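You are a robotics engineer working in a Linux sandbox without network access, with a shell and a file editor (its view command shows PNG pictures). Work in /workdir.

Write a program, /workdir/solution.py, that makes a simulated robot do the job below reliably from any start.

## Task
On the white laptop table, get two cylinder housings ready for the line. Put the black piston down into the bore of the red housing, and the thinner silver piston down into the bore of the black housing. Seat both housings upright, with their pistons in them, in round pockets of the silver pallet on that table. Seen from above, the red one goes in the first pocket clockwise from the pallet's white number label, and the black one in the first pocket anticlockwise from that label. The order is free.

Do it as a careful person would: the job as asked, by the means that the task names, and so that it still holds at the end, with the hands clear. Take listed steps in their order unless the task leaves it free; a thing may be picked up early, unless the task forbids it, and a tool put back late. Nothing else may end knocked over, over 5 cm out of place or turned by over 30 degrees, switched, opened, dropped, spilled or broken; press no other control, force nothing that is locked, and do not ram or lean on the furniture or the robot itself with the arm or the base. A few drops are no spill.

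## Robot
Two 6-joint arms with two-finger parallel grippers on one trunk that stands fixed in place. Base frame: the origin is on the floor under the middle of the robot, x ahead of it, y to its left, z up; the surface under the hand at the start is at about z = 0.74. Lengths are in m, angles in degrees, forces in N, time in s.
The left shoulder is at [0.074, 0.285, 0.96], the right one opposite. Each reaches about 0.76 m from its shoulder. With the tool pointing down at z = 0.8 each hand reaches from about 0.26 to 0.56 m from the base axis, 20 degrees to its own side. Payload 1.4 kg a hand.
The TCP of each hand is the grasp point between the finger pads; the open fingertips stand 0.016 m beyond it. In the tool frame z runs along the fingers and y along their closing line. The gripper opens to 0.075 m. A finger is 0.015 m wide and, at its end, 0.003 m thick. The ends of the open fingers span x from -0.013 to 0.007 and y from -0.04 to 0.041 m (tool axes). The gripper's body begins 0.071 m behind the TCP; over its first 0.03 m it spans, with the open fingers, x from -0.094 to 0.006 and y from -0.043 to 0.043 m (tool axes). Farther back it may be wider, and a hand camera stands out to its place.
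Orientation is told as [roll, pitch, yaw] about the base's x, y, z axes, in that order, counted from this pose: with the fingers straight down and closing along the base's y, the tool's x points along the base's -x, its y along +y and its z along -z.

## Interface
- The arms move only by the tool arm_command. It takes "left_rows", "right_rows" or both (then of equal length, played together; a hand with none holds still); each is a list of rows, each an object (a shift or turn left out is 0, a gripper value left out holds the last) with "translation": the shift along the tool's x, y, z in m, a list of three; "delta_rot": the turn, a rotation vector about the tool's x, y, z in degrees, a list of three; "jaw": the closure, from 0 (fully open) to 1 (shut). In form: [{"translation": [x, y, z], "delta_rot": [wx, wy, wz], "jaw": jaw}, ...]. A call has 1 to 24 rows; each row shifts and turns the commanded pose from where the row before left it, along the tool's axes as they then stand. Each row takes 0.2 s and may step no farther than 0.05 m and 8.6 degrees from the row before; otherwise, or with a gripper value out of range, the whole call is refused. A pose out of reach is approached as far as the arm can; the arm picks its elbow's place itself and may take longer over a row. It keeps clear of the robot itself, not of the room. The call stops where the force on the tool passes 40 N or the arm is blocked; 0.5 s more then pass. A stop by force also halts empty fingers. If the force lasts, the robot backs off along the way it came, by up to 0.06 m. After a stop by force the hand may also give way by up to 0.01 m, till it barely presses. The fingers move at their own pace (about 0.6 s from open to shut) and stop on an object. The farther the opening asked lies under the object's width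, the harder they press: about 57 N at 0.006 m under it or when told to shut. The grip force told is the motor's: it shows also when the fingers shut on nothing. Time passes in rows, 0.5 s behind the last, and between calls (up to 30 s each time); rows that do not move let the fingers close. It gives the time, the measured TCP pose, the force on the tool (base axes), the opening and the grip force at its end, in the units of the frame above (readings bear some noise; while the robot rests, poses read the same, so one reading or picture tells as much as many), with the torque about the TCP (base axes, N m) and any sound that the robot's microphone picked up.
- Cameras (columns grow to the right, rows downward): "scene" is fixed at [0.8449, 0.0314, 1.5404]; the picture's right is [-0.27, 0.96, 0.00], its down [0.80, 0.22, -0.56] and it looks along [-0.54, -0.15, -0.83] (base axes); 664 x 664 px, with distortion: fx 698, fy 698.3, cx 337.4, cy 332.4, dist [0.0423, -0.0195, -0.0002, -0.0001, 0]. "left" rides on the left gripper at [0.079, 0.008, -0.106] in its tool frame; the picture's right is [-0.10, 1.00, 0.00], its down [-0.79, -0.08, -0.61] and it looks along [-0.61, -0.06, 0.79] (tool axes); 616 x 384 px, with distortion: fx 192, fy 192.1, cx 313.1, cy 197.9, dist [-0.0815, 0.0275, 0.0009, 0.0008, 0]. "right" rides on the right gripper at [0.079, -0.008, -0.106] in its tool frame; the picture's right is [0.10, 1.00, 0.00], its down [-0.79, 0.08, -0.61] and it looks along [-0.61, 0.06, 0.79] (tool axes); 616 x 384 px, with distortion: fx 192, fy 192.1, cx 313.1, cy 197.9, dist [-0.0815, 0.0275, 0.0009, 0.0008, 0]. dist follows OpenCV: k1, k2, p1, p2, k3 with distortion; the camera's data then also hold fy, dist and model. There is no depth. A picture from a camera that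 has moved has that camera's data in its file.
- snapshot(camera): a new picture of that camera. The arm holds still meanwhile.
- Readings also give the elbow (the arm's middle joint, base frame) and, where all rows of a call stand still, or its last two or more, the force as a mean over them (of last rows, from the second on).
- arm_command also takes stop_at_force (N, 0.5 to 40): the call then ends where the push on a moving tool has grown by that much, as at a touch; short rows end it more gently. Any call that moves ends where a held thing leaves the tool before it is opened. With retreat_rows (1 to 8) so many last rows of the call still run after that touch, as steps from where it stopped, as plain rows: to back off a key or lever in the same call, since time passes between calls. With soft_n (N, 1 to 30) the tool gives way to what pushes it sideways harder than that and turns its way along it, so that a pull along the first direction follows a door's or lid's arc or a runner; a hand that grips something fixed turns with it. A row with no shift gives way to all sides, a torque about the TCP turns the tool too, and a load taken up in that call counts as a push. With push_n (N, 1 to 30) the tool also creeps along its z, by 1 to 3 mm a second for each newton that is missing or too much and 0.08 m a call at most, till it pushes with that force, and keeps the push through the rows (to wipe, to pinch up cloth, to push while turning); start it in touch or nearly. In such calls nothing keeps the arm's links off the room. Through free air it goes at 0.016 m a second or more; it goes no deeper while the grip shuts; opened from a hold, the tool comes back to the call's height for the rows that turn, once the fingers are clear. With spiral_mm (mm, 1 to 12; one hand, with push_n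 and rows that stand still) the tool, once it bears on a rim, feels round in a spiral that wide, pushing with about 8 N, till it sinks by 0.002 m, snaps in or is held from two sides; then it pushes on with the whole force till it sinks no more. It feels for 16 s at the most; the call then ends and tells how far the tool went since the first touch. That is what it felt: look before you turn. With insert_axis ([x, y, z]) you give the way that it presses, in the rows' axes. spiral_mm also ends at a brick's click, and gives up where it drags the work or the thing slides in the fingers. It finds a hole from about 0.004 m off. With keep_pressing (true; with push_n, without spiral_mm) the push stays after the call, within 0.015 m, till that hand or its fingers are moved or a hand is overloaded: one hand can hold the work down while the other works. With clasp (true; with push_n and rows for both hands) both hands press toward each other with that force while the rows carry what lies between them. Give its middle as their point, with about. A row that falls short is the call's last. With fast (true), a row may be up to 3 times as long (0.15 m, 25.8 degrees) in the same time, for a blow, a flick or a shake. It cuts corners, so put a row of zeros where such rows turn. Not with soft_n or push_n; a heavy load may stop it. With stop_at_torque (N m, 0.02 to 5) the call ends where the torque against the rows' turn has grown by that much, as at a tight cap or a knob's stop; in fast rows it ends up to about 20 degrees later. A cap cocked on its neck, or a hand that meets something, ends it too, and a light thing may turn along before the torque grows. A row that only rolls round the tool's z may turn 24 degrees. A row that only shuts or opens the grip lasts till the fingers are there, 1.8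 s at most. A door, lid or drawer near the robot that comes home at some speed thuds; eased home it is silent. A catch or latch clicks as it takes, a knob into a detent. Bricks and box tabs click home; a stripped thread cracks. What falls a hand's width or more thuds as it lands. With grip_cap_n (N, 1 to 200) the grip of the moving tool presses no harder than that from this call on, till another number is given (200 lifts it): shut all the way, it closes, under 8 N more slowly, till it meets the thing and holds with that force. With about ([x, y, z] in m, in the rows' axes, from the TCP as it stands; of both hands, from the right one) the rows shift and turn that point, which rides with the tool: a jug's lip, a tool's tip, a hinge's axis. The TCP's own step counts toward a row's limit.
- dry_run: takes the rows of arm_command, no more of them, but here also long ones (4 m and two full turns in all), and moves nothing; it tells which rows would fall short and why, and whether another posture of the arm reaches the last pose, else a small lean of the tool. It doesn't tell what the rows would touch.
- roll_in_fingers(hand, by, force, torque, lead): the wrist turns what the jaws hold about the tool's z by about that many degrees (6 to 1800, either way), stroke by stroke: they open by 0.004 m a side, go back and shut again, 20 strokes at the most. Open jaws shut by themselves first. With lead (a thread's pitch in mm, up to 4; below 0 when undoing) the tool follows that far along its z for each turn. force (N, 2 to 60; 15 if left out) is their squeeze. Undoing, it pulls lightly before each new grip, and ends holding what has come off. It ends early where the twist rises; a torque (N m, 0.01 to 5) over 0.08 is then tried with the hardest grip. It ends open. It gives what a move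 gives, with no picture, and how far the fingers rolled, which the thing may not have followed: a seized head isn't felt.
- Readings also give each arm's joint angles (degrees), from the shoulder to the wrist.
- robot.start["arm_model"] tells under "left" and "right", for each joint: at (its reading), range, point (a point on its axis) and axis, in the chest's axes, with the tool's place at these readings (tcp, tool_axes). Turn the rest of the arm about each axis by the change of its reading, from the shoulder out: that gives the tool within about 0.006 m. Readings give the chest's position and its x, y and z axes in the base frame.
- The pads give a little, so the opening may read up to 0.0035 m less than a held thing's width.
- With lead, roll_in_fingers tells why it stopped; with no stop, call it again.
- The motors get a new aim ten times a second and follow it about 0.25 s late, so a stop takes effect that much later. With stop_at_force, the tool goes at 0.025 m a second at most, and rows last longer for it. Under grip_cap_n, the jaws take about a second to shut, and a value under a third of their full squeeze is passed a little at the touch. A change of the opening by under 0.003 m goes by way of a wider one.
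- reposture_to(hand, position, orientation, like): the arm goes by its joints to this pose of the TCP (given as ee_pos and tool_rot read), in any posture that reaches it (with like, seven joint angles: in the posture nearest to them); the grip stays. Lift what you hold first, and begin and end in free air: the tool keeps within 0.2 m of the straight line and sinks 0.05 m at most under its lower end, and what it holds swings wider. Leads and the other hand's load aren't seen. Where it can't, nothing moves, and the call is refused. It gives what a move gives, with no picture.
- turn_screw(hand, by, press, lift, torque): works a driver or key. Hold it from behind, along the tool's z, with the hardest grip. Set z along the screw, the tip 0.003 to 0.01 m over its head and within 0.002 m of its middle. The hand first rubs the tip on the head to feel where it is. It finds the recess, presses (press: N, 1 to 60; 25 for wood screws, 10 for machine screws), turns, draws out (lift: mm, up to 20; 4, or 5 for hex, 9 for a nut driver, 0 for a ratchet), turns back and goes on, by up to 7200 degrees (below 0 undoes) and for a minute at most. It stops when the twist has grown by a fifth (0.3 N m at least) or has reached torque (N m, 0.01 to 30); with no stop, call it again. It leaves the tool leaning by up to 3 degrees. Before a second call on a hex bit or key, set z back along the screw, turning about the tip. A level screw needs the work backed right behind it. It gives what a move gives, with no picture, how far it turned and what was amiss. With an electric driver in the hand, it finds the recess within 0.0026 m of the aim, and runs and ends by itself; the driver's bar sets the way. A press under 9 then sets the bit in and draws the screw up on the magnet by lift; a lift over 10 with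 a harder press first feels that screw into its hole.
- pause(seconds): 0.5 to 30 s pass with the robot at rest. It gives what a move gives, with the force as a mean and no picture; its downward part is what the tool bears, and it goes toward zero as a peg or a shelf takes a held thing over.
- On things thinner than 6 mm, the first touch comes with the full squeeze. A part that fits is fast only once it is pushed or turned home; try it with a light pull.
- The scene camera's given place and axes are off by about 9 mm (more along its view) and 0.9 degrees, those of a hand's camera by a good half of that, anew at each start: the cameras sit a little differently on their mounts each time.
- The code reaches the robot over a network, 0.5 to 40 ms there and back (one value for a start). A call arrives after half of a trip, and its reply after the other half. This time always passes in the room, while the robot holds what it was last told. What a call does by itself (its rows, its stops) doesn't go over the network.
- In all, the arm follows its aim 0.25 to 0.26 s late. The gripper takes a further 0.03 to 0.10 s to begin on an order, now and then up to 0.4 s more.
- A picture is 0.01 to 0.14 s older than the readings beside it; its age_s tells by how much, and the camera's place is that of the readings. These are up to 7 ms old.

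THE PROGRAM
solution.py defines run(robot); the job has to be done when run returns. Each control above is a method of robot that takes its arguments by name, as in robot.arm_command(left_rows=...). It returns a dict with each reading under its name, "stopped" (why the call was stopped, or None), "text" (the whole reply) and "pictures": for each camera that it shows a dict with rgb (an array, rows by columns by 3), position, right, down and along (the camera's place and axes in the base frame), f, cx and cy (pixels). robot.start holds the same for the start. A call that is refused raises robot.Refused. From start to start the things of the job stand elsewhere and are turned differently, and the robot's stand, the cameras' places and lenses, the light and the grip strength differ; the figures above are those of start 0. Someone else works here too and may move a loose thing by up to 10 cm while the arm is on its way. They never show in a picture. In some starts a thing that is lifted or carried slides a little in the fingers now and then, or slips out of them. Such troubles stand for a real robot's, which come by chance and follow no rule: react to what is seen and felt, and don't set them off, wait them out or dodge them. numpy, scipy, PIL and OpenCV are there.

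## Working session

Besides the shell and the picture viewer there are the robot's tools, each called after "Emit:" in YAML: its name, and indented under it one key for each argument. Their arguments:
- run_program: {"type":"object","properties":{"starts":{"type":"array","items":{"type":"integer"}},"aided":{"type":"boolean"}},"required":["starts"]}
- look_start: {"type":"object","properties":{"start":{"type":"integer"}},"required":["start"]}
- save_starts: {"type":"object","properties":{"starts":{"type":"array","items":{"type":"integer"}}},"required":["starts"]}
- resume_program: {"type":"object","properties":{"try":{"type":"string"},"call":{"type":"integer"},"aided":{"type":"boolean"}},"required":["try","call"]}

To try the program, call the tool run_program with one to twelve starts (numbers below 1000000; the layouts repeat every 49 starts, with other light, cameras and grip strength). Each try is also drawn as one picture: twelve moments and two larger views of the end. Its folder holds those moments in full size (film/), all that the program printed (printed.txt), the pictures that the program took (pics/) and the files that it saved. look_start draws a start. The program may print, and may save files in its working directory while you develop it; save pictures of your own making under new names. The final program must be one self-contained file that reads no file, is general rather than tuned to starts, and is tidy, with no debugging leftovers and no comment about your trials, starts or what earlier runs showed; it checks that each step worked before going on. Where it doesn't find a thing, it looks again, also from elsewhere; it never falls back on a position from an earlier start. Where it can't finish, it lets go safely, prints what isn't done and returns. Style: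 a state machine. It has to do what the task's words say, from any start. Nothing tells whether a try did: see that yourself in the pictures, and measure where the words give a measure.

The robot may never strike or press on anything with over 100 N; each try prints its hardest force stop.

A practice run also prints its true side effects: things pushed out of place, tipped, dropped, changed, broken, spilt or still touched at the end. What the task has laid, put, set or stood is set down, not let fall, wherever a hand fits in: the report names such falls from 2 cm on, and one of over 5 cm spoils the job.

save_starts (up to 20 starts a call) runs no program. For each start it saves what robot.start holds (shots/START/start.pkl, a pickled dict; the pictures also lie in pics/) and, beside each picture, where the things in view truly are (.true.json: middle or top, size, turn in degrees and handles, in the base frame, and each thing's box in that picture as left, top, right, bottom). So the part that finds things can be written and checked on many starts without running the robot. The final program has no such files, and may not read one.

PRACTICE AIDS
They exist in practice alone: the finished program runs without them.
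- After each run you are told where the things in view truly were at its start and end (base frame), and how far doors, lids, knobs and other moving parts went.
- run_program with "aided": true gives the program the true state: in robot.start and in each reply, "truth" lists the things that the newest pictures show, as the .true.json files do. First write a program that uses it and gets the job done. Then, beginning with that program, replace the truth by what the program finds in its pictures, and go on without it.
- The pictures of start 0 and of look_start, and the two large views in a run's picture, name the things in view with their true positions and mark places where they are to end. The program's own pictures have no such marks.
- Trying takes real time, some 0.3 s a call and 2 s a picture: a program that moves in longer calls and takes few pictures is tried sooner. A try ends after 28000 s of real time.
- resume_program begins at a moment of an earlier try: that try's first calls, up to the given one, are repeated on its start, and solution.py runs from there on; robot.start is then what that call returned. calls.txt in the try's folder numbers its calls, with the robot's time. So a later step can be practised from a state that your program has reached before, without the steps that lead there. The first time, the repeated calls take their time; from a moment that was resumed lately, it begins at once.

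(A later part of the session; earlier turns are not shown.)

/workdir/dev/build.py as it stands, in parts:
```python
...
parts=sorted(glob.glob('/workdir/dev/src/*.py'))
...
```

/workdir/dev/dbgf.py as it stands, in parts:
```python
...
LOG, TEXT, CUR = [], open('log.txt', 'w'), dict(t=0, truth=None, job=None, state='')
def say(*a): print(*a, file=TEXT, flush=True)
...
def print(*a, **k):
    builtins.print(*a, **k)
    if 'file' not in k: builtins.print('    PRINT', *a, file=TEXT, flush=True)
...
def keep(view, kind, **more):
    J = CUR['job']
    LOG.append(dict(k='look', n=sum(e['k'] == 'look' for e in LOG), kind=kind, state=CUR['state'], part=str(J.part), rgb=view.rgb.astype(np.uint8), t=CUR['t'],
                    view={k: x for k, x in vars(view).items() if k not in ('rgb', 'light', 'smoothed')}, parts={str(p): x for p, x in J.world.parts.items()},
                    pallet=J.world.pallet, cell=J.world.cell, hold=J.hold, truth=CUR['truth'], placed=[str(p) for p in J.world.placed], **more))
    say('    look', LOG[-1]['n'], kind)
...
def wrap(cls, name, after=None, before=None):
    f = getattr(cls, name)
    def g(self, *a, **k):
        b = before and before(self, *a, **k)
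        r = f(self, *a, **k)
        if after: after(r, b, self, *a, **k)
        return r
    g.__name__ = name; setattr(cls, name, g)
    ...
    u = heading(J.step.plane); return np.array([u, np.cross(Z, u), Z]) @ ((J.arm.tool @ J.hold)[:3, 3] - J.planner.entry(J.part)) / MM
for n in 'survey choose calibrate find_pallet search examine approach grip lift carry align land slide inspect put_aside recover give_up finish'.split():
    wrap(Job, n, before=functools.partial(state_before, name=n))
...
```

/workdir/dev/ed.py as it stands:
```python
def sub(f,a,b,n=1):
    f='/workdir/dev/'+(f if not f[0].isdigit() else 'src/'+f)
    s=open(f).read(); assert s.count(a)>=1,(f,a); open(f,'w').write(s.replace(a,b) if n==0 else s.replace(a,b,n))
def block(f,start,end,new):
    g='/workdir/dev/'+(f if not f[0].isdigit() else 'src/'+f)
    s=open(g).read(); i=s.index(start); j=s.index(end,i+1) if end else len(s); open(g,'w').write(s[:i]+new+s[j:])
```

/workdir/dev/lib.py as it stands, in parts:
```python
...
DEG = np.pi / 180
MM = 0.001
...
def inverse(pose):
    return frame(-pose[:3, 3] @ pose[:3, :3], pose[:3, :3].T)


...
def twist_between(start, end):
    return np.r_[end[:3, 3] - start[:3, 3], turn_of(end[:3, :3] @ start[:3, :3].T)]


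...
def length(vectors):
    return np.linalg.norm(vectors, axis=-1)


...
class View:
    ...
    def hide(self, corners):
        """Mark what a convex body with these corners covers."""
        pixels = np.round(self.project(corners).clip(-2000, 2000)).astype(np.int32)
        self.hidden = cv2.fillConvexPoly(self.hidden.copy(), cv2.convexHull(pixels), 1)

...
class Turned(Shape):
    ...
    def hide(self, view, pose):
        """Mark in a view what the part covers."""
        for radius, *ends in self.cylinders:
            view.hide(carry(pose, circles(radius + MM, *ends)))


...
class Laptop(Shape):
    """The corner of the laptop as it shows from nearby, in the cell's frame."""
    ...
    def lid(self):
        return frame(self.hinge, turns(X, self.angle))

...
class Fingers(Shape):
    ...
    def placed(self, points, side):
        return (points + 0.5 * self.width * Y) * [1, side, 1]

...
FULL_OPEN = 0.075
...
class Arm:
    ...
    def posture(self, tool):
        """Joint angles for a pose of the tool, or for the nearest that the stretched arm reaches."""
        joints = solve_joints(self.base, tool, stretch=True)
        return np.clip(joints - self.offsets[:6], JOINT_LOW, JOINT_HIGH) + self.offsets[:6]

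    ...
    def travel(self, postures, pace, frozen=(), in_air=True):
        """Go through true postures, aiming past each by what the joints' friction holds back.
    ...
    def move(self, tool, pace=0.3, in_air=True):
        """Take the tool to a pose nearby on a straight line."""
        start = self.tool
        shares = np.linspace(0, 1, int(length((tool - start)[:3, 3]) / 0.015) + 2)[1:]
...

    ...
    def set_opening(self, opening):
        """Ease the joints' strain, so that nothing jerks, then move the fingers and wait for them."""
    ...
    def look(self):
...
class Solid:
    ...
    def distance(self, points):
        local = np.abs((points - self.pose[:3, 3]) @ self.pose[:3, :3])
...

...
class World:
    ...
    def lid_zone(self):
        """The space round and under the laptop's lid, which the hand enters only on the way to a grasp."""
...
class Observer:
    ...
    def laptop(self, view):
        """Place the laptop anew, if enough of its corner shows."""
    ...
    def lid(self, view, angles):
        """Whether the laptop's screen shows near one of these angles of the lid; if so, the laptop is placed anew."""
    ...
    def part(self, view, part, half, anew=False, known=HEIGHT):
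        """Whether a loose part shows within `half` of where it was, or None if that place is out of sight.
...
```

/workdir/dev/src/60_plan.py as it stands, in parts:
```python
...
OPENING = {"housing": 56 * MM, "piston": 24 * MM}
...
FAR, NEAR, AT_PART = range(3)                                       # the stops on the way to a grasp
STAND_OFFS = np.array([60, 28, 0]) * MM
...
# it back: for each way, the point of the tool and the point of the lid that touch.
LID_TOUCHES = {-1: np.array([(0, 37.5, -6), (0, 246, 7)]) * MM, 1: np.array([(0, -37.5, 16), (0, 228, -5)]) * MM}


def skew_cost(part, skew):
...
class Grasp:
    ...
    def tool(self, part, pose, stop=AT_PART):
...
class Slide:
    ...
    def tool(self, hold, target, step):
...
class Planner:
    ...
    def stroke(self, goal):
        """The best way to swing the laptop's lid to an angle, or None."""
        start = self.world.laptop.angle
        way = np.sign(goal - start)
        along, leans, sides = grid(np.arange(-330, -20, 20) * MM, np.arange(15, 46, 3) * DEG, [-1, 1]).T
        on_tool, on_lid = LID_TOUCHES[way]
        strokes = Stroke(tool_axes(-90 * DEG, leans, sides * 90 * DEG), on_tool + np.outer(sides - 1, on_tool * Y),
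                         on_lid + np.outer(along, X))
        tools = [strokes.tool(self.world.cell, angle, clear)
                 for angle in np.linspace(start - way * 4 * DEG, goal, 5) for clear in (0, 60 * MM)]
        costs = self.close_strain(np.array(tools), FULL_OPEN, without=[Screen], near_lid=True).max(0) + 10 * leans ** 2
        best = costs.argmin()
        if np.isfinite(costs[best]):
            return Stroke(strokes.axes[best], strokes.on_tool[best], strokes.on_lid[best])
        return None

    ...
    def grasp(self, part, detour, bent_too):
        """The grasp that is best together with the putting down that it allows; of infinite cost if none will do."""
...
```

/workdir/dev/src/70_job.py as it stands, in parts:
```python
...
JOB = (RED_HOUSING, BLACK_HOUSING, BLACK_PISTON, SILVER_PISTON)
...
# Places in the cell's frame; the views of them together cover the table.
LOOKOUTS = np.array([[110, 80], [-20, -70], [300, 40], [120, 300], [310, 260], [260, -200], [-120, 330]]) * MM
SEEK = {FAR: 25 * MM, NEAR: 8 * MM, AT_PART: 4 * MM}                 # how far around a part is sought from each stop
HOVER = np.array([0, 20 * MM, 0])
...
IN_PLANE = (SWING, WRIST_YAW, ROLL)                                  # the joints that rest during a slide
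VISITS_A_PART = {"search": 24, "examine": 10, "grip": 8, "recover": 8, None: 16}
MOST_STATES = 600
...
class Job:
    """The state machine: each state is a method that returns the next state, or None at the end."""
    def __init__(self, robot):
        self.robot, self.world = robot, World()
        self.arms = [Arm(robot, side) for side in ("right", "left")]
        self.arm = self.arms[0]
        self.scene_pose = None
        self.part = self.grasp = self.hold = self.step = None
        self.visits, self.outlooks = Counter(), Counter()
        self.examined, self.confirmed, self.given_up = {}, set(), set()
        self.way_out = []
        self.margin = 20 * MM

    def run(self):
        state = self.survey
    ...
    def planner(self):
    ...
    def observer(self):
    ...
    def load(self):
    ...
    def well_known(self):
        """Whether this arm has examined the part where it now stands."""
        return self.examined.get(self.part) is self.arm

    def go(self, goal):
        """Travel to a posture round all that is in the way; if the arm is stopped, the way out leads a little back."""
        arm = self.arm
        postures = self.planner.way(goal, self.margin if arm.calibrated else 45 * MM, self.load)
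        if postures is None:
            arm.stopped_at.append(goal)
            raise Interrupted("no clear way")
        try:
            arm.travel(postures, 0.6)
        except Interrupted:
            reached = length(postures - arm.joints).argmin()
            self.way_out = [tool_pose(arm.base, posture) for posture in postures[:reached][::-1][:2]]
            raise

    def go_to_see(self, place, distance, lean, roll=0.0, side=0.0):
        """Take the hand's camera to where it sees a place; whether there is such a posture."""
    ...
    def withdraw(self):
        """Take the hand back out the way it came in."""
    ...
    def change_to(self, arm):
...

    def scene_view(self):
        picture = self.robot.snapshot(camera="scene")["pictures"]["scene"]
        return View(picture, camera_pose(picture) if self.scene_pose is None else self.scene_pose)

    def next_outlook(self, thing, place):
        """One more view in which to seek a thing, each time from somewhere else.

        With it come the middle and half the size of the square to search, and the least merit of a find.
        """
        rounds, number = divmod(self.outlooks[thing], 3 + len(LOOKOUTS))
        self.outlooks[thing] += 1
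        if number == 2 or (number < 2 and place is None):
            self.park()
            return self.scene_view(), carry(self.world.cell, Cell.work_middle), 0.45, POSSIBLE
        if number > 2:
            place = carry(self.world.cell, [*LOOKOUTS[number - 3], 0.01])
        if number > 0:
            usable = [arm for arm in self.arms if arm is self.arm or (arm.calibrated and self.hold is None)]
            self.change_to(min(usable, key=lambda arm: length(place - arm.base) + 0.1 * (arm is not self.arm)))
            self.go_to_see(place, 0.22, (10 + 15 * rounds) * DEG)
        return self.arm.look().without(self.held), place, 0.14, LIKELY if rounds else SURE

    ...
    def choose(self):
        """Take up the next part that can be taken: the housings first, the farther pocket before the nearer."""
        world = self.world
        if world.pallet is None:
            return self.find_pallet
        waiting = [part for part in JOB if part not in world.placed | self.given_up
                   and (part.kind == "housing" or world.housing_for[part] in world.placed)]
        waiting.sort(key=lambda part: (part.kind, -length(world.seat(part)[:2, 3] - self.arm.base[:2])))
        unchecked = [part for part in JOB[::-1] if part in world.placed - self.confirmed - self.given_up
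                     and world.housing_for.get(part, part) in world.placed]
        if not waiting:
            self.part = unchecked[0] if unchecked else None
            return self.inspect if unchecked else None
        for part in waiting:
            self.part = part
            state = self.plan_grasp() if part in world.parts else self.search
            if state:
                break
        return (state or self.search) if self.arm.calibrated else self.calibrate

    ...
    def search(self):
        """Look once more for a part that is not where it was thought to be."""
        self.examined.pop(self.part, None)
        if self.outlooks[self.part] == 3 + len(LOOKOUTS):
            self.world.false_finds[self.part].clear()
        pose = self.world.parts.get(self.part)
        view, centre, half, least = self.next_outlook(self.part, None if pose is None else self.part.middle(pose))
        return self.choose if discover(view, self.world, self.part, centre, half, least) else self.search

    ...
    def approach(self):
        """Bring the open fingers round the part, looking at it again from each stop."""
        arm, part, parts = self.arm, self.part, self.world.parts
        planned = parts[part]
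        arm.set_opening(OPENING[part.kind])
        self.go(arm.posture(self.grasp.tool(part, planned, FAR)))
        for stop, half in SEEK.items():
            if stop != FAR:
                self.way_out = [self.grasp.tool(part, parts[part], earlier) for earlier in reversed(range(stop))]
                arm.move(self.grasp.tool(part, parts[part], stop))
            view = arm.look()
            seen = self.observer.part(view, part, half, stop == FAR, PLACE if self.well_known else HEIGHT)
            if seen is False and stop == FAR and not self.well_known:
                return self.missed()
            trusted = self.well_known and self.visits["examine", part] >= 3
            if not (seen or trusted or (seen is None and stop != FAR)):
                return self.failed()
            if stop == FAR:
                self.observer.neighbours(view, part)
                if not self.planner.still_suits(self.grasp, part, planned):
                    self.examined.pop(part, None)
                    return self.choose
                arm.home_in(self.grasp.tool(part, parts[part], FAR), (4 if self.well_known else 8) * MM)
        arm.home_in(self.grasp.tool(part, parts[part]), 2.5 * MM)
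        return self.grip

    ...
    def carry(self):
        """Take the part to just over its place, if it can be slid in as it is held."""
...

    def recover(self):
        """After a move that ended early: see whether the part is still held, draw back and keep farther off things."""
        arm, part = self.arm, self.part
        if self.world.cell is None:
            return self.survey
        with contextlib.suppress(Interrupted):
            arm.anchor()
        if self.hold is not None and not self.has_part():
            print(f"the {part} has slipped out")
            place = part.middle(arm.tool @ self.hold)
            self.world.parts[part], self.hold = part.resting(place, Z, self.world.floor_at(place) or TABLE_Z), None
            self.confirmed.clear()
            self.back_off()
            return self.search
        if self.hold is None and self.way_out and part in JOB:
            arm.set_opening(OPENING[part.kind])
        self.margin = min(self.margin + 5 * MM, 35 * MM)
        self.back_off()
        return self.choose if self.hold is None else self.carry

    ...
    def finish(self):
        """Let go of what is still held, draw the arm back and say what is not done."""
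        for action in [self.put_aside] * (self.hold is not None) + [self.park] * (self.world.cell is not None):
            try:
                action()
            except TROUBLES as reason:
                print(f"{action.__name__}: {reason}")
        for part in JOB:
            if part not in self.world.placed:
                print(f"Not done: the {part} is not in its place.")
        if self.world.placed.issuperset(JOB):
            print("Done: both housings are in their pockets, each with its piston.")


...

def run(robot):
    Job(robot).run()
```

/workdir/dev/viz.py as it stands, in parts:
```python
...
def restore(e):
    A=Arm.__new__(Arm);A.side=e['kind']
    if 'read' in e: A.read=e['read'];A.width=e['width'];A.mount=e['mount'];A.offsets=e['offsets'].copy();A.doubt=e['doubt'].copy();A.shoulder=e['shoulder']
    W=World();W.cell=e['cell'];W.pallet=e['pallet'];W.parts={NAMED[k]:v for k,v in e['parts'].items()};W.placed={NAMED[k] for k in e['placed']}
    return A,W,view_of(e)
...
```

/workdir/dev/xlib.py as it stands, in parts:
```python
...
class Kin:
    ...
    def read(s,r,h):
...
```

```bash
cd /workdir/dev; sed -n 170,250p src/30_shapes.py; cat src/20_edges.py | sed -n 60,188p
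```

```text
    """What shows of a piston that is down in its bore."""
    piston: Turned
    channel, faint = np.float32([0.7, 0.2, 0.1]), 4.0

    def outline(self, eye):
        radius, _, top = ROD
        sign = -1 if self.piston.shiny else 1
        end = ring(radius, top, 20, sign)
        sides = [line(radius * out + top * Z, radius * out + (top - 6 * MM) * Z, 3, out, sign)
                 for out in heading(bearing(eye) + np.array([-90, 90]) * DEG)]
        return np.vstack([end[end[:, 6:9] @ eye < 0], *sides])


class Cell(Shape):
    """The fixed furniture, in a frame on the table under the end of the laptop's hinge.

    x runs along the hinge away from the laptop, y toward the front of the keyboard.
    """
    faint = 5.0
    table = np.array([[-570, -404], [410, -370], [385, 435], [-595, 401]]) * MM
    paper = np.array([[111, -298], [407, -288], [400, -77], [104, -87]]) * MM
    laptop = np.array([[-370, -12], [0, -12], [0, 250], [-370, 250]]) * MM
    laptop_height, table_thickness = 24 * MM, 28 * MM
    lead = np.array([[35, 162], [100, 167], [190, 182], [250, 187], [310, 181], [370, 159], [430, 118]]) * MM
    work_middle = np.array([180, 130, 0]) * MM

    @classmethod
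    def outline(cls, eye):
        laptop = polygon(cls.laptop, 5 * MM, 1)
        laptop = laptop[laptop[:, 1] > cls.laptop[0, 1] + MM]
        laptop[:, 2] = cls.laptop_height * (np.sum((eye - laptop[:, :3]) * laptop[:, 6:9], 1) < 0)
        table = polygon(cls.table, 8 * MM, -1)
        table = table[table[:, 0] > -0.1]
        underside = table[np.sum((eye - table[:, :3]) * table[:, 6:9], 1) > 0.1]
        underside[:, 2], underside[:, 9] = -cls.table_thickness, 0
        return np.vstack([laptop, table, underside, polygon(cls.paper, 5 * MM, -1)])


class Screen(Shape):
    """The white part of the laptop's screen, in the frame of the lid: y runs up the lid, z out of its back."""
    faint = 10.0
    edges = placed_outline(frame(-3 * MM * Z),
                           polygon(np.array([[-355, 20], [-15, 20], [-15, 208], [-355, 208]]) * MM, 5 * MM, -1))

    @classmethod
    def outline(cls, eye):
        return cls.edges


@dataclass
class Laptop(Shape):
    """The corner of the laptop as it shows from nearby, in the cell's frame."""
    angle: float = 125 * DEG                            # by which the lid is open
    faint = 10.0
    hinge = 29 * MM * Z
    lid_faces = np.array([-5, 7]) * MM

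    @property
    def lid(self):
        return frame(self.hinge, turns(X, self.angle))

    def outline(self, eye):
        beside, _, behind = carry(inverse(self.lid), eye)
        lid = [line((0, 0.01, z), (0, 0.2, z), 40, out * Z if beside > 0 else X, 1)
               for z, out in zip(self.lid_faces, (-1, 1)) if (beside > 0) != ((behind - z) * out > 0)]
        if behind < -0.01:
            lid.append(Screen.edges[(Screen.edges[:, 0] > -0.12) & (Screen.edges[:, 1] < 0.2)])
        rear, z = Cell.laptop[0, 1], MM if beside > 0 else Cell.laptop_height
        base = [line((0, rear + 4 * MM, z), (0, 0.13, z), 30, -Z if beside > 0 else X, 1)]
        if beside > 0.02 and eye[1] > 0:
            base.append(line((0, rear, 3 * MM), (0, rear, 21 * MM), 8, -Y, 1))
        return np.vstack([placed_outline(self.lid, edges) for edges in lid] + base)


class Pallet(Shape):
    """The pallet's top face; its x axis points at the number label."""
    top_z = 0.781
    half_size = np.array([62, 88.5]) * MM
    pocket = np.array([34, 55.5]) * MM
    pocket_depth = 4 * MM
    edges = np.vstack(
            part.hide(view, pose)
        return view

    def without_dark(self, width):
        """A copy of the view in which dark things of more than this many pixels across are hidden too."""
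        view, grey = copy.copy(self), self.smoothed(tuple(GREY))
        dark = np.uint8(grey < 0.4 * np.percentile(grey[::8, ::8], 75))
        dark = cv2.morphologyEx(dark, cv2.MORPH_OPEN, np.ones((int(width) | 1,) * 2, np.uint8))
        view.hidden = self.hidden | cv2.dilate(dark, np.ones((5, 5), np.uint8))
        return view

    def scale(self, point):
        """Pixels per metre at a point."""
        return self.focal[0] / length(point - self.eye)


def sample(image, pixels, method=cv2.INTER_LINEAR):
    """The image's values at any array of pixels."""
    listed = np.clip(pixels, -1e4, 1e4).astype(np.float32).reshape(-1, 2)
    rows = np.resize(listed, (len(listed) // 256 + 1, 256, 2))
    values = cv2.remap(image, rows, None, method, borderMode=cv2.BORDER_REPLICATE).reshape(-1, *image.shape[2:])
    return values[:len(listed)].reshape(pixels.shape[:-1] + image.shape[2:])


def ring(radius, z, count, sign, centre=(0, 0)):
    out = heading((np.arange(count) + 0.5) * 2 * np.pi / count)
    return np.c_[radius * out + [*centre, z], np.cross(Z, out), out, np.full(count, sign)]


def circles(radius, *heights):
    """Points round the z axis at these heights."""
    return np.vstack([ring(radius, z, 20, 0)[:, :3] for z in heights])


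def line(start, end, count, out, sign):
    start, end = np.array(start, float), np.array(end, float)
    points = start + np.outer((np.arange(count) + 0.5) / count, end - start)
    return np.c_[points, np.tile([*unit(end - start), *out, sign], (count, 1))]


def polygon(corners, spacing, sign):
    """Level polygon through corners given anticlockwise."""
    corners = np.c_[corners, np.zeros(len(corners))]
    return np.vstack([line(a, b, max(2, int(length(b - a) / spacing)), np.cross(unit(b - a), Z), sign)
                      for a, b in zip(corners, np.roll(corners, -1, 0))])


def placed_outline(pose, edges):
    """An outline given in the frame `pose`, in the frame that `pose` is given in."""
    return np.c_[carry(pose, edges[:, :3]), edges[:, 3:6] @ pose[:3, :3].T, edges[:, 6:9] @ pose[:3, :3].T, edges[:, 9]]


def in_picture(view, edges, pose):
    """Edge samples as points in the room, as pixels, and as unit normals in the picture."""
    points, *directions = np.split(placed_outline(pose, edges)[:, :9], 3, axis=1)
    pixels = view.project(points)
    along, out = (view.project(points + 1e-4 * direction) - pixels for direction in directions)
    normals = unit(along)[:, ::-1] * [1, -1]
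    return points, pixels, normals * np.sign(np.sum(normals * out, 1))[:, None]


def nearest_steps(light, pixels, normals, signs, reach):
    """Offset along each normal to the most telling step in brightness, and that step's signed height.

    The lens blurs light, not pixel values, so a step's middle is sought in linear light.
    """
    offsets = np.arange(-reach - 1.5, reach + 1.6, 0.5)
    rays = pixels[:, None] + offsets[:, None] * normals[:, None]
    sideways = (normals[:, ::-1] * [0.7, -0.7])[:, None]
    profile = sum(sample(light, rays + k * sideways, cv2.INTER_CUBIC) for k in (-1, 0, 1)) / 3
    shown = 255 * profile.clip(0) ** (1 / GAMMA)
    slope, height = profile[:, 2:] - profile[:, :-2], shown[:, 3:-1] - shown[:, 1:-3]
    slope = np.where(signs[:, None] == 0, np.abs(slope), slope * signs[:, None])
    before, peak, after, offsets = slope[:, :-2], slope[:, 1:-1], slope[:, 2:], offsets[2:-2]
    merit = np.abs(height) * ((peak >= before) & (peak >= after) & (peak > 0)) * np.exp(-0.5 * (offsets / reach) ** 2)
    best = (np.arange(len(pixels)), merit.argmax(1))
    bend = np.minimum((before - 2 * peak + after)[best], -1e-9)
    found = merit[best] > 0
    return found * (offsets[best[1]] + 0.25 * (before - after)[best] / bend), found * height[best]


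@dataclass
class Fit:
    pose: np.ndarray
    covariance: np.ndarray      # of a twist of the pose
    support: float              # share of the visible samples that lie on an edge
    seen: float                 # share of the samples that are visible
    evidence: float             # samples on an edge, beyond what chance would give
    merit: float = 0.0          # of a part's fit: about 1 where the part shows as clearly as it usually does


def fit_outline(view, shape, guess, spread, axes=np.eye(3), reach=4.0):
    """Pose at which a shape's outline lies on the picture's edges.

    `spread` says how far the pose may be from the guess, along and about `axes`.
    """
    light = view.light @ shape.channel
    basis = block_diag(axes, axes, 1)
    prior = basis @ np.diag(np.r_[spread, BLEED_SPREAD] ** -2.0) @ basis.T
    pose = guess
    for reach in (reach, reach, 0.5 * reach + 0.75, 1.5, 1.5, 1.5):
        edges = shape.outline(carry(inverse(pose), view.eye))
        points, pixels, normals = in_picture(view, edges, pose)
        offsets, steps = nearest_steps(light, pixels, normals, edges[:, 9], reach)
        visible = view.shows(pixels)
        trust = visible * steps ** 2 / (steps ** 2 + shape.faint ** 2)
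        moves = np.array([axis + 0 * points for axis in (X, Y, Z)]
                         + [np.cross(axis, points - pose[:3, 3]) for axis in (X, Y, Z)])
        slopes = np.c_[np.sum((view.project(points + 1e-5 * moves) - pixels) * normals, -1).T / 1e-5, np.sign(steps)]
        change, pull = np.zeros(7), prior @ np.r_[twist_between(pose, guess), shape.bleed]
        for tolerance in np.array([1, 0.5, 0.25, 0.25, 0.25]) * reach:
            weights = trust / (1 + ((offsets - slopes @ change) / tolerance) ** 2)
            information = slopes.T @ (slopes * weights[:, None]) / 0.5 ** 2 + prior
            change = np.linalg.solve(information, slopes.T @ (weights * offsets) / 0.5 ** 2 + pull)
        pose = twisted(pose, change[:6])
    found, count = weights.sum(), visible.sum()
    return Fit(pose, np.linalg.inv(information)[:6, :6], found / max(count, 1), visible.mean(), found - CHANCE * count)


def best_shift(view, shape, guess, shifts):
    """The guess moved by that one of the shifts at which its outline meets the most edges."""
    image = view.smoothed(tuple(shape.channel))
    edges = shape.outline(carry(inverse(guess), view.eye))
    points, _, normals = in_picture(view, edges, guess)
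    pixels = view.project(points + shifts[:, None])
    steps = sample(image, pixels + normals) - sample(image, pixels - normals)
    steps = np.where(edges[:, 9] == 0, 0.5 * np.abs(steps), steps * edges[:, 9])
    scores = np.sum((np.tanh(steps / (3 * shape.faint)) - CHANCE) * view.shows(pixels), 1)
    return shifted(guess, shifts[scores.argmax()]), scores.max()
```

```bash
cd /workdir/dev; cat > /tmp/e.py <<'EOF'
from ed import *
f='70_job.py'
sub(f,'''LOOKOUTS = np.array([[110, 80], [-20, -70], [300, 40], [120, 300], [310, 260], [260, -200], [-120, 330]]) * MM
''','''LOOKOUTS = np.array([(110, 80), (-20, -70), (-130, -90), (300, 40), (120, 300), (310, 260), (260, -200),
                     (-120, 330)]) * MM
''')
sub(f,'''VISITS_A_PART = {"search": 24,''','''LID_TIPPED = 78 * DEG                                                # so, the laptop's lid overhangs no part
VISITS_A_PART = {"search": 36,''')
sub(f,'''        self.way_out = []
        self.margin = 20 * MM
''','''        self.way_out = []
        self.margin = 20 * MM
        self.lid_home = self.lid_goal = None        # the angles at which the laptop's lid was found and is wished
''')
sub(f,'''    def go(self, goal):
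''','''    @property
    def lid_amiss(self):
        return self.lid_goal is not None and abs(self.world.laptop.angle - self.lid_goal) > 3 * DEG

    def go(self, goal):
''')
sub(f,'''    def scene_view(self):
''','''    def change_to_nearer(self, place):
        usable = [arm for arm in self.arms if arm is self.arm or (arm.calibrated and self.hold is None)]
        self.change_to(min(usable, key=lambda arm: length(place - arm.base) + 0.1 * (arm is not self.arm)))

    def scene_view(self):
''')
sub(f,'''            usable = [arm for arm in self.arms if arm is self.arm or (arm.calibrated and self.hold is None)]
            self.change_to(min(usable, key=lambda arm: length(place - arm.base) + 0.1 * (arm is not self.arm)))
            self.go_to_see(place, 0.22''','''            self.change_to_nearer(place)
            self.go_to_see(place, 0.22''')
sub(f,'''        if not waiting:
            self.part = unchecked[0] if unchecked else None
            return self.inspect if unchecked else None
''','''        if not waiting and not unchecked:
            self.part, self.lid_goal = None, self.lid_home
            return self.sight_lid if self.lid_amiss else None
        if not waiting:
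            self.part = unchecked[0]
            return self.inspect
''')
sub(f,'''            return self.examine
        return self.approach if np.isfinite''','''            return self.examine
        stuck = self.grasp.cost == np.inf or len(self.world.failed_grips[self.part]) > 1
        by_lid = self.world.lid_zone().distance(self.world.parts[self.part][:3, 3]) < 40 * MM
        if stuck and by_lid and self.lid_goal is None:
            return self.tip_lid
        return self.approach if np.isfinite''')
sub(f,'''        if self.outlooks[self.part] == 3 + len(LOOKOUTS):
''','''        if self.outlooks[self.part] == 3 + len(LOOKOUTS):
            if self.lid_goal is None and self.arm.calibrated:
                return self.tip_lid
''')
sub(f,'''    def recover(self):
''','''    def tip_lid(self):
        """As a last resort, have the laptop's lid tipped forward, for a part that it shields or may hide."""
        self.lid_goal = LID_TIPPED
        self.outlooks[self.part] = 0
        self.world.failed_grips.clear()
        self.examined.clear()
        return self.sight_lid

    def sight_lid(self):
        """Look at the laptop's screen, to learn whether the lid stands as is wished."""
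        world = self.world
        for along, lean in ((-120, 50), (-60, 40), (-180, 45)):
            place = carry(world.cell @ world.laptop.lid, [along * MM, 0.11, 0])
            self.change_to_nearer(place)
            self.go_to_see(place, 0.26, lean * DEG)
            if self.observer.lid(self.arm.look(), np.arange(55, 136, 5) * DEG):
                self.lid_home = self.lid_home or world.laptop.angle
                return self.swing_lid if self.lid_amiss else self.choose
        return self.choose

    def swing_lid(self):
        """Put the open fingers astride the top of the laptop's lid and swing it, as far as the arm's readings say."""
        arm, cell, start, goal = self.arm, self.world.cell, self.world.laptop.angle, self.lid_goal
        stroke, way = self.planner.stroke(goal), np.sign(goal - start)
        if stroke is None:
            return self.choose
        aim = start - way * LID_PLAY
        arm.set_opening(FULL_OPEN)
        self.go(arm.posture(stroke.tool(cell, aim, STAND_OFFS[FAR])))
        try:
            arm.move(stroke.tool(cell, aim))
            for _ in range(4):
                missing = goal - stroke.angle(cell, arm.tool)
                if way * missing < DEG:
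                    break
                aims = np.linspace(aim, aim + missing, int(abs(missing) / (3 * DEG)) + 2)
                arm.travel([arm.posture(stroke.tool(cell, aim)) for aim in aims[1:]], 0.2, in_air=False)
                aim = aims[-1]
        finally:
            reached = start + way * max(way * (stroke.angle(cell, arm.tool) - start), 0)
            self.world.laptop = Laptop(reached)
            self.way_out = [stroke.tool(cell, reached - way * LID_PLAY, clear) for clear in (0, STAND_OFFS[FAR])]
        self.withdraw()
        return self.sight_lid

    def recover(self):
''')
sub(f,'''            arm.set_opening(OPENING[part.kind])
        self.margin''','''            arm.set_opening(max(OPENING[part.kind], arm.width))
        self.margin''')
sub(f,'''        if self.world.placed.issuperset(JOB):
''','''        if self.lid_home and abs(self.world.laptop.angle - self.lid_home) > 3 * DEG:
            print("Not done: the laptop's lid is not back as it was.")
        if self.world.placed.issuperset(JOB):
''')
f='60_plan.py'
sub(f,'''(0, 228, -5)]) * MM}
''','''(0, 228, -5)]) * MM}
LID_PLAY = 4 * DEG                                                  # how far short of the lid the fingers come and go
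''')
sub(f,'''        tools = [strokes.tool(self.world.cell, angle, clear)
                 for angle in np.linspace(start - way * 4 * DEG, goal, 5) for clear in (0, 60 * MM)]''','''        tools = [strokes.tool(self.world.cell, angle, clear)
                 for angle in np.linspace(start - way * LID_PLAY, goal, 5) for clear in (0, STAND_OFFS[FAR])]''')
EOF
PYTHONPATH=.:$PYTHONPATH python /tmp/e.py
python - <<'EOF'
s=open('/workdir/dev/dbg.py').read()
s=s.replace("put_aside recover give_up finish'","put_aside tip_lid sight_lid swing_lid recover give_up finish'")
s=s.replace("pallet=J.world.pallet, cell","laptop=J.world.laptop.angle, pallet=J.world.pallet, cell")
s=s.replace("def run(robot):","""def true_lid():
    return [(t['name'], t.get('now'), t.get('centre'), t.get('yaw')) for t in CUR['truth'] or [] if t['name'].startswith('laptop') and 'key' not in t['name']]
wrap(Observer, 'lid', lambda r, b, O, v, a: say('    lid', r, round(O.world.laptop.angle / DEG, 1), 'cell moved', (twist_between(b, O.world.cell) * np.r_[[1e3] * 3, [57.3] * 3])[[0, 1, 5]], true_lid()), lambda O, v, a: O.world.cell)
wrap(Stroke, 'angle', lambda r, b, S, c, t: say(f'    stroke angle {r/DEG:.1f}', CUR['reply'][CUR['job'].arm.side + '_contact_force'], 'off', (carry(inverse(c @ Laptop(r).lid) @ t, S.on_tool) - S.on_lid) / MM))
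def run(robot):""")
open('/workdir/dev/dbg.py','w').write(s)
s=open('/workdir/dev/viz.py').read()
s=s.replace("W.pallet=e['pallet'];","W.pallet=e['pallet'];W.laptop=Laptop(e.get('laptop',125*DEG));")
open('/workdir/dev/viz.py','w').write(s)
EOF
cat > lidtest.py <<'EOF'
# ---- lid test: tip right after the calibration, then put back
_choose = Job.choose
def choose(self):
    if not self.arm.calibrated: return _choose(self)
    if self.lid_goal is None:
        return self.tip_lid
    self.given_up |= set(JOB)
    return _choose(self)
Job.choose = choose
EOF
cat dbg.py lidtest.py > dbgf.py; python build.py dbgf.py --job; python lint.py; python -c "
import json;print([ (t['name'],t) for t in json.load(open('/workdir/shots/5/pics/000_scene.true.json')) if 'laptop' in t['name']])" 2>&1 | cut -c1-1500; ls /workdir/shots/5 /workdir/shots/5/pics
```

```text
undefined set()
unused ['__str__']
attrs {'lstsq', 'svd', 'snapshot', 'clip', 'min', 'as_euler', 'reduce', 'sum', '__name__', 'T', 'mean', 'argmax', 'reshape', 'astype', 'argmin', 'any', 'pop', 'flat', 'choice', 'arm_command', 'ravel', 'reposture_to', 'issuperset', 'Refused', 'intersection', 'append', 'as_matrix', 'discard', 'add', 'uniform', 'norm', 'sort', 'as_rotvec', 'swapaxes', 'tolist', 'max', 'default_rng', 'solve', 'get', 'suppress', 'items', 'normal', 'inv'}
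lines 2352 long 0
Traceback (most recent call last):
  File "<string>", line 2, in <module>
    import json;print([ (t['name'],t) for t in json.load(open('/workdir/shots/5/pics/000_scene.true.json')) if 'laptop' in t['name']])
                                                                                                                           ~^^^^^^^^
TypeError: string indices must be integers, not 'str'
/workdir/shots/5:
pics
start.pkl

/workdir/shots/5/pics:
000_left.json
000_left.png
000_left.true.json
000_right.json
000_right.png
000_right.true.json
000_scene.json
000_scene.png
000_scene.true.json
```

Emit:
run_program:
  starts: [5,17,26,13]
  aided: true

```text
start 5: the program ran to its end; ended at 143 s after 54 calls; force stops 0; side effects: none; picture: runs/029_start5/film.png
truly, at the start (base frame, m): large piston middle [0.684, -0.165, 0.752], turned -119.0 degrees; housing red top [0.556, -0.327, 0.743], turned -42.0 degrees; small piston middle [0.484, -0.46, 0.752], turned 76.0 degrees; housing black top [0.487, -0.14, 0.753], turned 62.0 degrees; large-bore housing middle [0.556, -0.327, 0.752], turned -52.0 degrees; fourth pocket of pallet 04 top [0.293, -0.052, 0.777], turned -136.0 degrees; small-bore housing middle [0.485, -0.141, 0.762], turned 153.0 degrees; second pocket of pallet 04 top [0.37, -0.131, 0.777], turned -136.0 degrees; carrier pallet middle [0.356, -0.068, 0.76], turned -136.0 degrees; network plug tab middle [0.379, -0.285, 0.765], turned to -0.0 degrees (shut 0.0, open 18.0); network plug middle [0.379, -0.285, 0.754], turned -137.0 degrees; laptop middle [0.263, -0.448, 0.752], turned -137.0 degrees; laptop lid middle [0.394, -0.588, 0.869], turned to 125.2 degrees (shut 0.0, open 135.0); network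 lead middle [0.549, -0.12, 0.746]; large-bore housing middle [0.552, -0.41, 0.752], turned 135.0 degrees
truly, at the end (base frame, m): large piston middle [0.684, -0.165, 0.752], turned -119.0 degrees; housing red top [0.556, -0.327, 0.743], turned -42.0 degrees; small piston middle [0.484, -0.46, 0.752], turned 76.0 degrees; housing black top [0.487, -0.14, 0.753], turned 62.0 degrees; large-bore housing middle [0.556, -0.327, 0.752], turned -52.0 degrees; fourth pocket of pallet 04 top [0.293, -0.052, 0.777], turned -136.0 degrees; small-bore housing middle [0.485, -0.141, 0.762], turned 153.0 degrees; second pocket of pallet 04 top [0.37, -0.131, 0.777], turned -136.0 degrees; laptop lid middle [0.395, -0.59, 0.867], turned to 126.4 degrees (shut 0.0, open 135.0); laptop middle [0.263, -0.448, 0.752], turned -137.0 degrees; network plug tab middle [0.379, -0.285, 0.765], turned to -0.0 degrees (shut 0.0, open 18.0); network plug middle [0.379, -0.285, 0.754], turned -137.0 degrees
truly, parts that move: network plug tab turns from 0 (shut) to 18 (open) degrees: -0 at the start, -0 to -0 on the way, -0 at the end; laptop lid turns from 0 (shut) to 135 (open) degrees: 125.2 at the start, 79.3 to 126.4 on the way, 126.4 at the end
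Not done: the red housing is not in its place.
Not done: the black housing is not in its place.
Not done: the black piston is not in its place.
Not done: the silver piston is not in its place.

start 17: the program ran to its end; ended at 128 s after 46 calls; force stops 0; side effects: none; picture: runs/029_start17/film.png
truly, at the start (base frame, m): large piston middle [0.618, -0.303, 0.752], turned 169.0 degrees; housing red top [0.524, -0.284, 0.743], turned 147.0 degrees; small piston middle [0.477, -0.419, 0.752], turned -40.0 degrees; housing black top [0.464, -0.256, 0.743], turned -4.0 degrees; large-bore housing middle [0.524, -0.284, 0.752], turned 137.0 degrees; fourth pocket of pallet 04 top [0.343, -0.027, 0.777], turned -93.0 degrees; small-bore housing middle [0.464, -0.256, 0.752], turned 90.0 degrees; second pocket of pallet 04 top [0.453, -0.033, 0.777], turned -93.0 degrees; laptop lid middle [0.358, -0.553, 0.869], turned to 125.1 degrees (shut 0.0, open 135.0); laptop middle [0.228, -0.413, 0.752], turned -137.0 degrees; carrier pallet middle [0.4, 0.004, 0.76], turned -93.0 degrees; network plug tab middle [0.344, -0.25, 0.765], turned to -0.0 degrees (shut 0.0, open 18.0); network plug middle [0.344, -0.25, 0.754], turned -137.0 degrees; charging plug middle [0.235, -0.597, 0.752], turned -137.0 degrees; large-bore housing middle [0.516, -0.375, 0.752], turned 135.0 degrees; network lead middle [0.514, -0.081, 0.745]
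truly, at the end (base frame, m): large piston middle [0.618, -0.303, 0.752], turned 169.0 degrees; housing red top [0.524, -0.284, 0.743], turned 147.0 degrees; small piston middle [0.477, -0.419, 0.752], turned -40.0 degrees; housing black top [0.464, -0.256, 0.743], turned -4.0 degrees; large-bore housing middle [0.524, -0.284, 0.752], turned 137.0 degrees; fourth pocket of pallet 04 top [0.343, -0.027, 0.777], turned -93.0 degrees; small-bore housing middle [0.464, -0.256, 0.752], turned 90.0 degrees; second pocket of pallet 04 top [0.453, -0.033, 0.777], turned -93.0 degrees; laptop lid middle [0.36, -0.555, 0.867], turned to 126.7 degrees (shut 0.0, open 135.0); laptop middle [0.228, -0.413, 0.752], turned -137.0 degrees; network plug tab middle [0.344, -0.25, 0.765], turned to -0.0 degrees (shut 0.0, open 18.0); network plug middle [0.344, -0.25, 0.754], turned -137.0 degrees; charging plug middle [0.235, -0.597, 0.752], turned -137.0 degrees; large-bore housing middle [0.516, -0.375, 0.752], turned 135.0 degrees
truly, parts that move: laptop lid turns from 0 (shut) to 135 (open) degrees: 125.1 at the start, 80.6 to 126.7 on the way, 126.7 at the end; network plug tab turns from 0 (shut) to 18 (open) degrees: -0 at the start, -0 to -0 on the way, -0 at the end; air pressure knob turns from 0 (shut) to 240 (open) degrees: 180 at the start, 180 to 180 on the way, 180 at the end
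Not done: the red housing is not in its place.
Not done: the black housing is not in its place.
Not done: the black piston is not in its place.
Not done: the silver piston is not in its place.

start 26: the program ran to its end; ended at 125 s after 45 calls; force stops 0; side effects: none; picture: runs/029_start26/film.png
truly, at the start (base frame, m): large piston middle [0.552, -0.148, 0.752], turned -54.0 degrees; housing red top [0.501, -0.161, 0.743], turned 58.0 degrees; small piston middle [0.542, -0.261, 0.752], turned 71.0 degrees; housing black top [0.464, -0.105, 0.743], turned -106.0 degrees; large-bore housing middle [0.501, -0.161, 0.752], turned 48.0 degrees; fourth pocket of pallet 04 top [0.366, 0.121, 0.777], turned 130.0 degrees; small-bore housing middle [0.464, -0.105, 0.752], turned -12.0 degrees; second pocket of pallet 04 top [0.281, 0.05, 0.777], turned 130.0 degrees; carrier pallet middle [0.345, 0.059, 0.76], turned 130.0 degrees; network plug tab middle [0.308, -0.215, 0.765], turned to -0.0 degrees (shut 0.0, open 18.0); network plug middle [0.309, -0.214, 0.754], turned -137.0 degrees; network lead middle [0.479, -0.046, 0.745]; laptop middle [0.192, -0.378, 0.752], turned -137.0 degrees; large-bore housing middle [0.481, -0.339, 0.752], turned 135.0 degrees; laptop lid middle [0.323, -0.518, 0.869], turned to 125.1 degrees (shut 0.0, open 135.0); air pressure knob middle [0.751, 0.126, 0.943], turned to 180.0 degrees (shut 0.0, open 240.0)
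truly, at the end (base frame, m): large piston middle [0.552, -0.148, 0.752], turned -54.0 degrees; housing red top [0.501, -0.161, 0.743], turned 58.0 degrees; small piston middle [0.542, -0.261, 0.752], turned 71.0 degrees; housing black top [0.464, -0.105, 0.743], turned -106.0 degrees; large-bore housing middle [0.501, -0.161, 0.752], turned 48.0 degrees; fourth pocket of pallet 04 top [0.366, 0.121, 0.777], turned 130.0 degrees; small-bore housing middle [0.464, -0.105, 0.752], turned -12.0 degrees; second pocket of pallet 04 top [0.281, 0.05, 0.777], turned 130.0 degrees; laptop lid middle [0.322, -0.517, 0.869], turned to 124.5 degrees (shut 0.0, open 135.0); laptop middle [0.192, -0.378, 0.752], turned -137.0 degrees; network plug tab middle [0.308, -0.215, 0.765], turned to -0.0 degrees (shut 0.0, open 18.0); network plug middle [0.309, -0.214, 0.754], turned -137.0 degrees; large-bore housing middle [0.481, -0.339, 0.752], turned 135.0 degrees
truly, parts that move: network plug tab turns from 0 (shut) to 18 (open) degrees: -0 at the start, -0 to -0 on the way, -0 at the end; laptop lid turns from 0 (shut) to 135 (open) degrees: 125.1 at the start, 79.9 to 125.1 on the way, 124.5 at the end; air pressure knob turns from 0 (shut) to 240 (open) degrees: 180 at the start, 180 to 180 on the way, 180 at the end
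Not done: the red housing is not in its place.
Not done: the black housing is not in its place.
Not done: the black piston is not in its place.
Not done: the silver piston is not in its place.

start 13: the program ran to its end; ended at 115 s after 43 calls; force stops 0; side effects: none; picture: runs/029_start13/film.png
truly, at the start (base frame, m): large piston middle [0.665, -0.219, 0.752], turned 80.0 degrees; housing red top [0.606, -0.366, 0.743], turned 146.0 degrees; small piston middle [0.546, -0.392, 0.752], turned -152.0 degrees; housing black top [0.52, -0.346, 0.743], turned -142.0 degrees; large-bore housing middle [0.606, -0.366, 0.752], turned 136.0 degrees; fourth pocket of pallet 04 top [0.39, -0.13, 0.777], turned -13.0 degrees; small-bore housing middle [0.52, -0.346, 0.752], turned -48.0 degrees; second pocket of pallet 04 top [0.415, -0.022, 0.777], turned -13.0 degrees; carrier pallet middle [0.369, -0.068, 0.76], turned -13.0 degrees; network plug tab middle [0.344, -0.321, 0.765], turned to -0.0 degrees (shut 0.0, open 18.0); network plug middle [0.344, -0.32, 0.754], turned -137.0 degrees; laptop lid middle [0.358, -0.624, 0.869], turned to 125.1 degrees (shut 0.0, open 135.0); laptop middle [0.228, -0.484, 0.752], turned -137.0 degrees; large-bore housing middle [0.516, -0.445, 0.752], turned 135.0 degrees; network lead middle [0.514, -0.152, 0.745]
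truly, at the end (base frame, m): large piston middle [0.665, -0.219, 0.752], turned 80.0 degrees; housing red top [0.606, -0.366, 0.743], turned 146.0 degrees; small piston middle [0.546, -0.392, 0.752], turned -152.0 degrees; housing black top [0.52, -0.346, 0.743], turned -142.0 degrees; large-bore housing middle [0.606, -0.366, 0.752], turned 136.0 degrees; fourth pocket of pallet 04 top [0.39, -0.13, 0.777], turned -13.0 degrees; small-bore housing middle [0.52, -0.346, 0.752], turned -48.0 degrees; second pocket of pallet 04 top [0.415, -0.022, 0.777], turned -13.0 degrees; laptop lid middle [0.36, -0.626, 0.866], turned to 127.0 degrees (shut 0.0, open 135.0); laptop middle [0.228, -0.484, 0.752], turned -137.0 degrees; network plug tab middle [0.344, -0.321, 0.765], turned to -0.0 degrees (shut 0.0, open 18.0); network plug middle [0.344, -0.32, 0.754], turned -137.0 degrees
truly, parts that move: network plug tab turns from 0 (shut) to 18 (open) degrees: -0 at the start, -0 to -0 on the way, -0 at the end; laptop lid turns from 0 (shut) to 135 (open) degrees: 125.1 at the start, 80.7 to 127 on the way, 127 at the end; air pressure knob turns from 0 (shut) to 240 (open) degrees: 180 at the start, 180 to 180 on the way, 180 at the end
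Not done: the red housing is not in its place.
Not done: the black housing is not in its place.
Not done: the black piston is not in its place.
Not done: the silver piston is not in its place.
```

```bash
cd /workdir/runs; for s in 5 26; do echo == $s; awk '/tip_lid/{f=1} f' 029_start$s/log.txt | cut -c1-230 | sed -E "s/\('laptop', None.*//; s/offs.*//"; done
```

```text
== 5
  49.3 c14 tip_lid black housing r w75.2 q[ 42.  39.  85.  52.  -2. -14.] cpu29
  49.3 c14 sight_lid black housing r w75.2 q[ 42.  39.  85.  52.  -2. -14.] cpu29
    look 4 right
    correct sup 0.76 ev 96 dev [3.4] 
    lid True 124.7 cell moved [ -2.8 -14.4  -1. ] [('laptop lid', 125.2, [0.394, -0.588, 0.869], None), 
  56.9 c17 swing_lid black housing r w75.2 q[-29. -15. 136.   9.   0.   3.] cpu30
    stroke angle 128.2 [-2.0, 2.9, 1.3] off [0.4 1.4 0. ]
    stroke angle 78.4 [3.2, -1.8, 1.5] off [0.5 0.2 0. ]
    stroke angle 78.4 [3.2, -1.8, 1.5] off [0.5 0.2 0. ]
  77.5 c25 sight_lid black housing r w75.2 q[-26. -20. 115.  55.  10. -70.] cpu30
    look 5 right
    correct sup 0.67 ev 94 dev [-2.7] 
    lid True 116.0 cell moved [-7.3  4.4  0.7] [('laptop lid', 116.2, [0.383, -0.576, 0.879], None), 
  82.3 c27 swing_lid black housing r w75.2 q[-28. -30. 136.  30.   0.   4.] cpu31
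    stroke angle 120.3 [2.1, -0.7, 2.9] off [ 1.  -0.6 -0. ]
    stroke angle 81.0 [6.7, -5.6, 3.3] off [ 1.7 12.5  0.4]
    stroke angle 77.8 [4.3, -5.0, 2.6] off [ 1.9 12.4  0.4]
    stroke angle 77.8 [4.3, -5.0, 2.6] off [ 1.9 12.4  0.4]
 102.6 c36 sight_lid black housing r w75.2 q[-26. -20. 113.  59.   8. -71.] cpu31
    look 6 right
    correct sup 0.71 ev 100 dev [2.3] 
    lid True 78.1 cell moved [ 5.6 -3.3 -0.7] [('laptop lid', 79.3, [0.33, -0.52, 0.89], None), 
 107.5 c38 choose black housing r w75.2 q[-27. -32. 136.  32.   1.   4.] cpu32
 107.5 c38 sight_lid None r w75.2 q[-27. -32. 136.  32.   1.   4.] cpu32
    look 7 right
    correct sup 0.71 ev 97 dev [0.3] 
    lid True 78.1 cell moved [-0.2 -1.  -0.2] [('laptop lid', 79.3, [0.33, -0.52, 0.89], None), 
 109.2 c40 swing_lid None r w75.2 q[-27. -31. 137.  30.   1.   4.] cpu33
    stroke angle 73.6 [-1.2, -1.0, 3.2] off [-1.  -2.4  0.1]
    stroke angle 123.2 [-7.7, 8.8, -4.2] off [-0.2 -9.3  0.2]
    stroke angle 125.6 [-10.1, 10.3, -5.6] off [ 0.3 -6.7  0.1]
    stroke angle 125.6 [-10.1, 10.3, -5.6] off [ 0.3 -6.7  0.1]
 132.4 c50 sight_lid None r w75.2 q[-49.  27.  60.  67.  -2.  90.] cpu33
    look 8 right
    correct sup 0.66 ev 80 dev [-0.3] 
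    lid True 126.9 cell moved [-2.5  3.4  0.4] [('laptop lid', 126.4, [0.395, -0.59, 0.867], None), 
 139.1 c53 choose None r w75.2 q[-32. -15. 136.  10.   0.   3.] cpu34
 139.1 c53 finish None r w75.2 q[-32. -15. 136.  10.   0.   3.] cpu34
    PRINT Not done: the red housing is not in its place.
    PRINT Not done: the black housing is not in its place.
    PRINT Not done: the black piston is not in its place.
    PRINT Not done: the silver piston is not in its place.
== 26
  50.9 c14 tip_lid red housing r w74.8 q[ 56.  51.  60.  57.  -2. -15.] cpu29
  50.9 c14 sight_lid red housing r w74.8 q[ 56.  51.  60.  57.  -2. -15.] cpu29
    look 4 right
    correct sup 0.77 ev 87 dev [7.6] 
    lid True 124.7 cell moved [-6.1 -7.3 -0.7] [('laptop lid', 125.1, [0.323, -0.518, 0.869], None), 
  60.4 c17 swing_lid red housing r w74.8 q[-30. -34. 137.  31.  -1.   2.] cpu30
    stroke angle 129.0 [2.3, -3.6, 3.1] off [-1.9 -2.7 -0.1]
    stroke angle 82.2 [1.2, -3.4, 5.7] off [-5.2 18.7  0.5]
    stroke angle 77.7 [1.6, -2.8, 5.6] off [-5.6 15.3  0.4]
    stroke angle 77.7 [1.6, -2.8, 5.6] off [-5.6 15.3  0.4]
  84.3 c27 sight_lid red housing r w74.8 q[-88. -28. 112.  74. -14.  52.] cpu30
    look 5 right
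    correct sup 0.73 ev 98 dev [4.3] 
    lid True 79.1 cell moved [-3.3  2.8 -0.2] [('laptop lid', 79.9, [0.26, -0.45, 0.891], None), 
  91.5 c30 choose red housing r w74.8 q[ 28. -36. 138.  66.  48.  84.] cpu31
  91.5 c30 sight_lid None r w74.8 q[ 28. -36. 138.  66.  48.  84.] cpu31
    look 6 right
    correct sup 0.75 ev 101 dev [-0.7] 
    lid True 79.1 cell moved [-0.1  0.9  0.2] [('laptop lid', 79.9, [0.26, -0.45, 0.891], None), 
  93.2 c32 swing_lid None r w74.8 q[ 29. -35. 138.  67.  48.  85.] cpu32
    stroke angle 74.9 [0.3, 0.5, 0.6] off [ 0.4 -1.5  0. ]
    stroke angle 122.3 [0.9, -0.6, 2.5] off [-0.6 -4.8  0.1]
    stroke angle 125.2 [-5.5, 5.4, -1.7] off [-1.1 -3.9  0.1]
    stroke angle 125.2 [-5.5, 5.4, -1.7] off [-1.1 -3.9  0.1]
 115.8 c42 sight_lid None r w74.8 q[-40.  14.  74.  71.  -0. -82.] cpu32
    look 7 right
    correct sup 0.65 ev 84 dev [8.1] 
    lid True 123.5 cell moved [ 4.9 -3.7 -0.6] [('laptop lid', 124.5, [0.322, -0.517, 0.869], None), 
 121.7 c44 choose None r w74.8 q[-17. -33. 137.  33.  16.  24.] cpu33
 121.7 c44 finish None r w74.8 q[-17. -33. 137.  33.  16.  24.] cpu33
    PRINT Not done: the red housing is not in its place.
    PRINT Not done: the black housing is not in its place.
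    PRINT Not done: the black piston is not in its place.
    PRINT Not done: the silver piston is not in its place.
```

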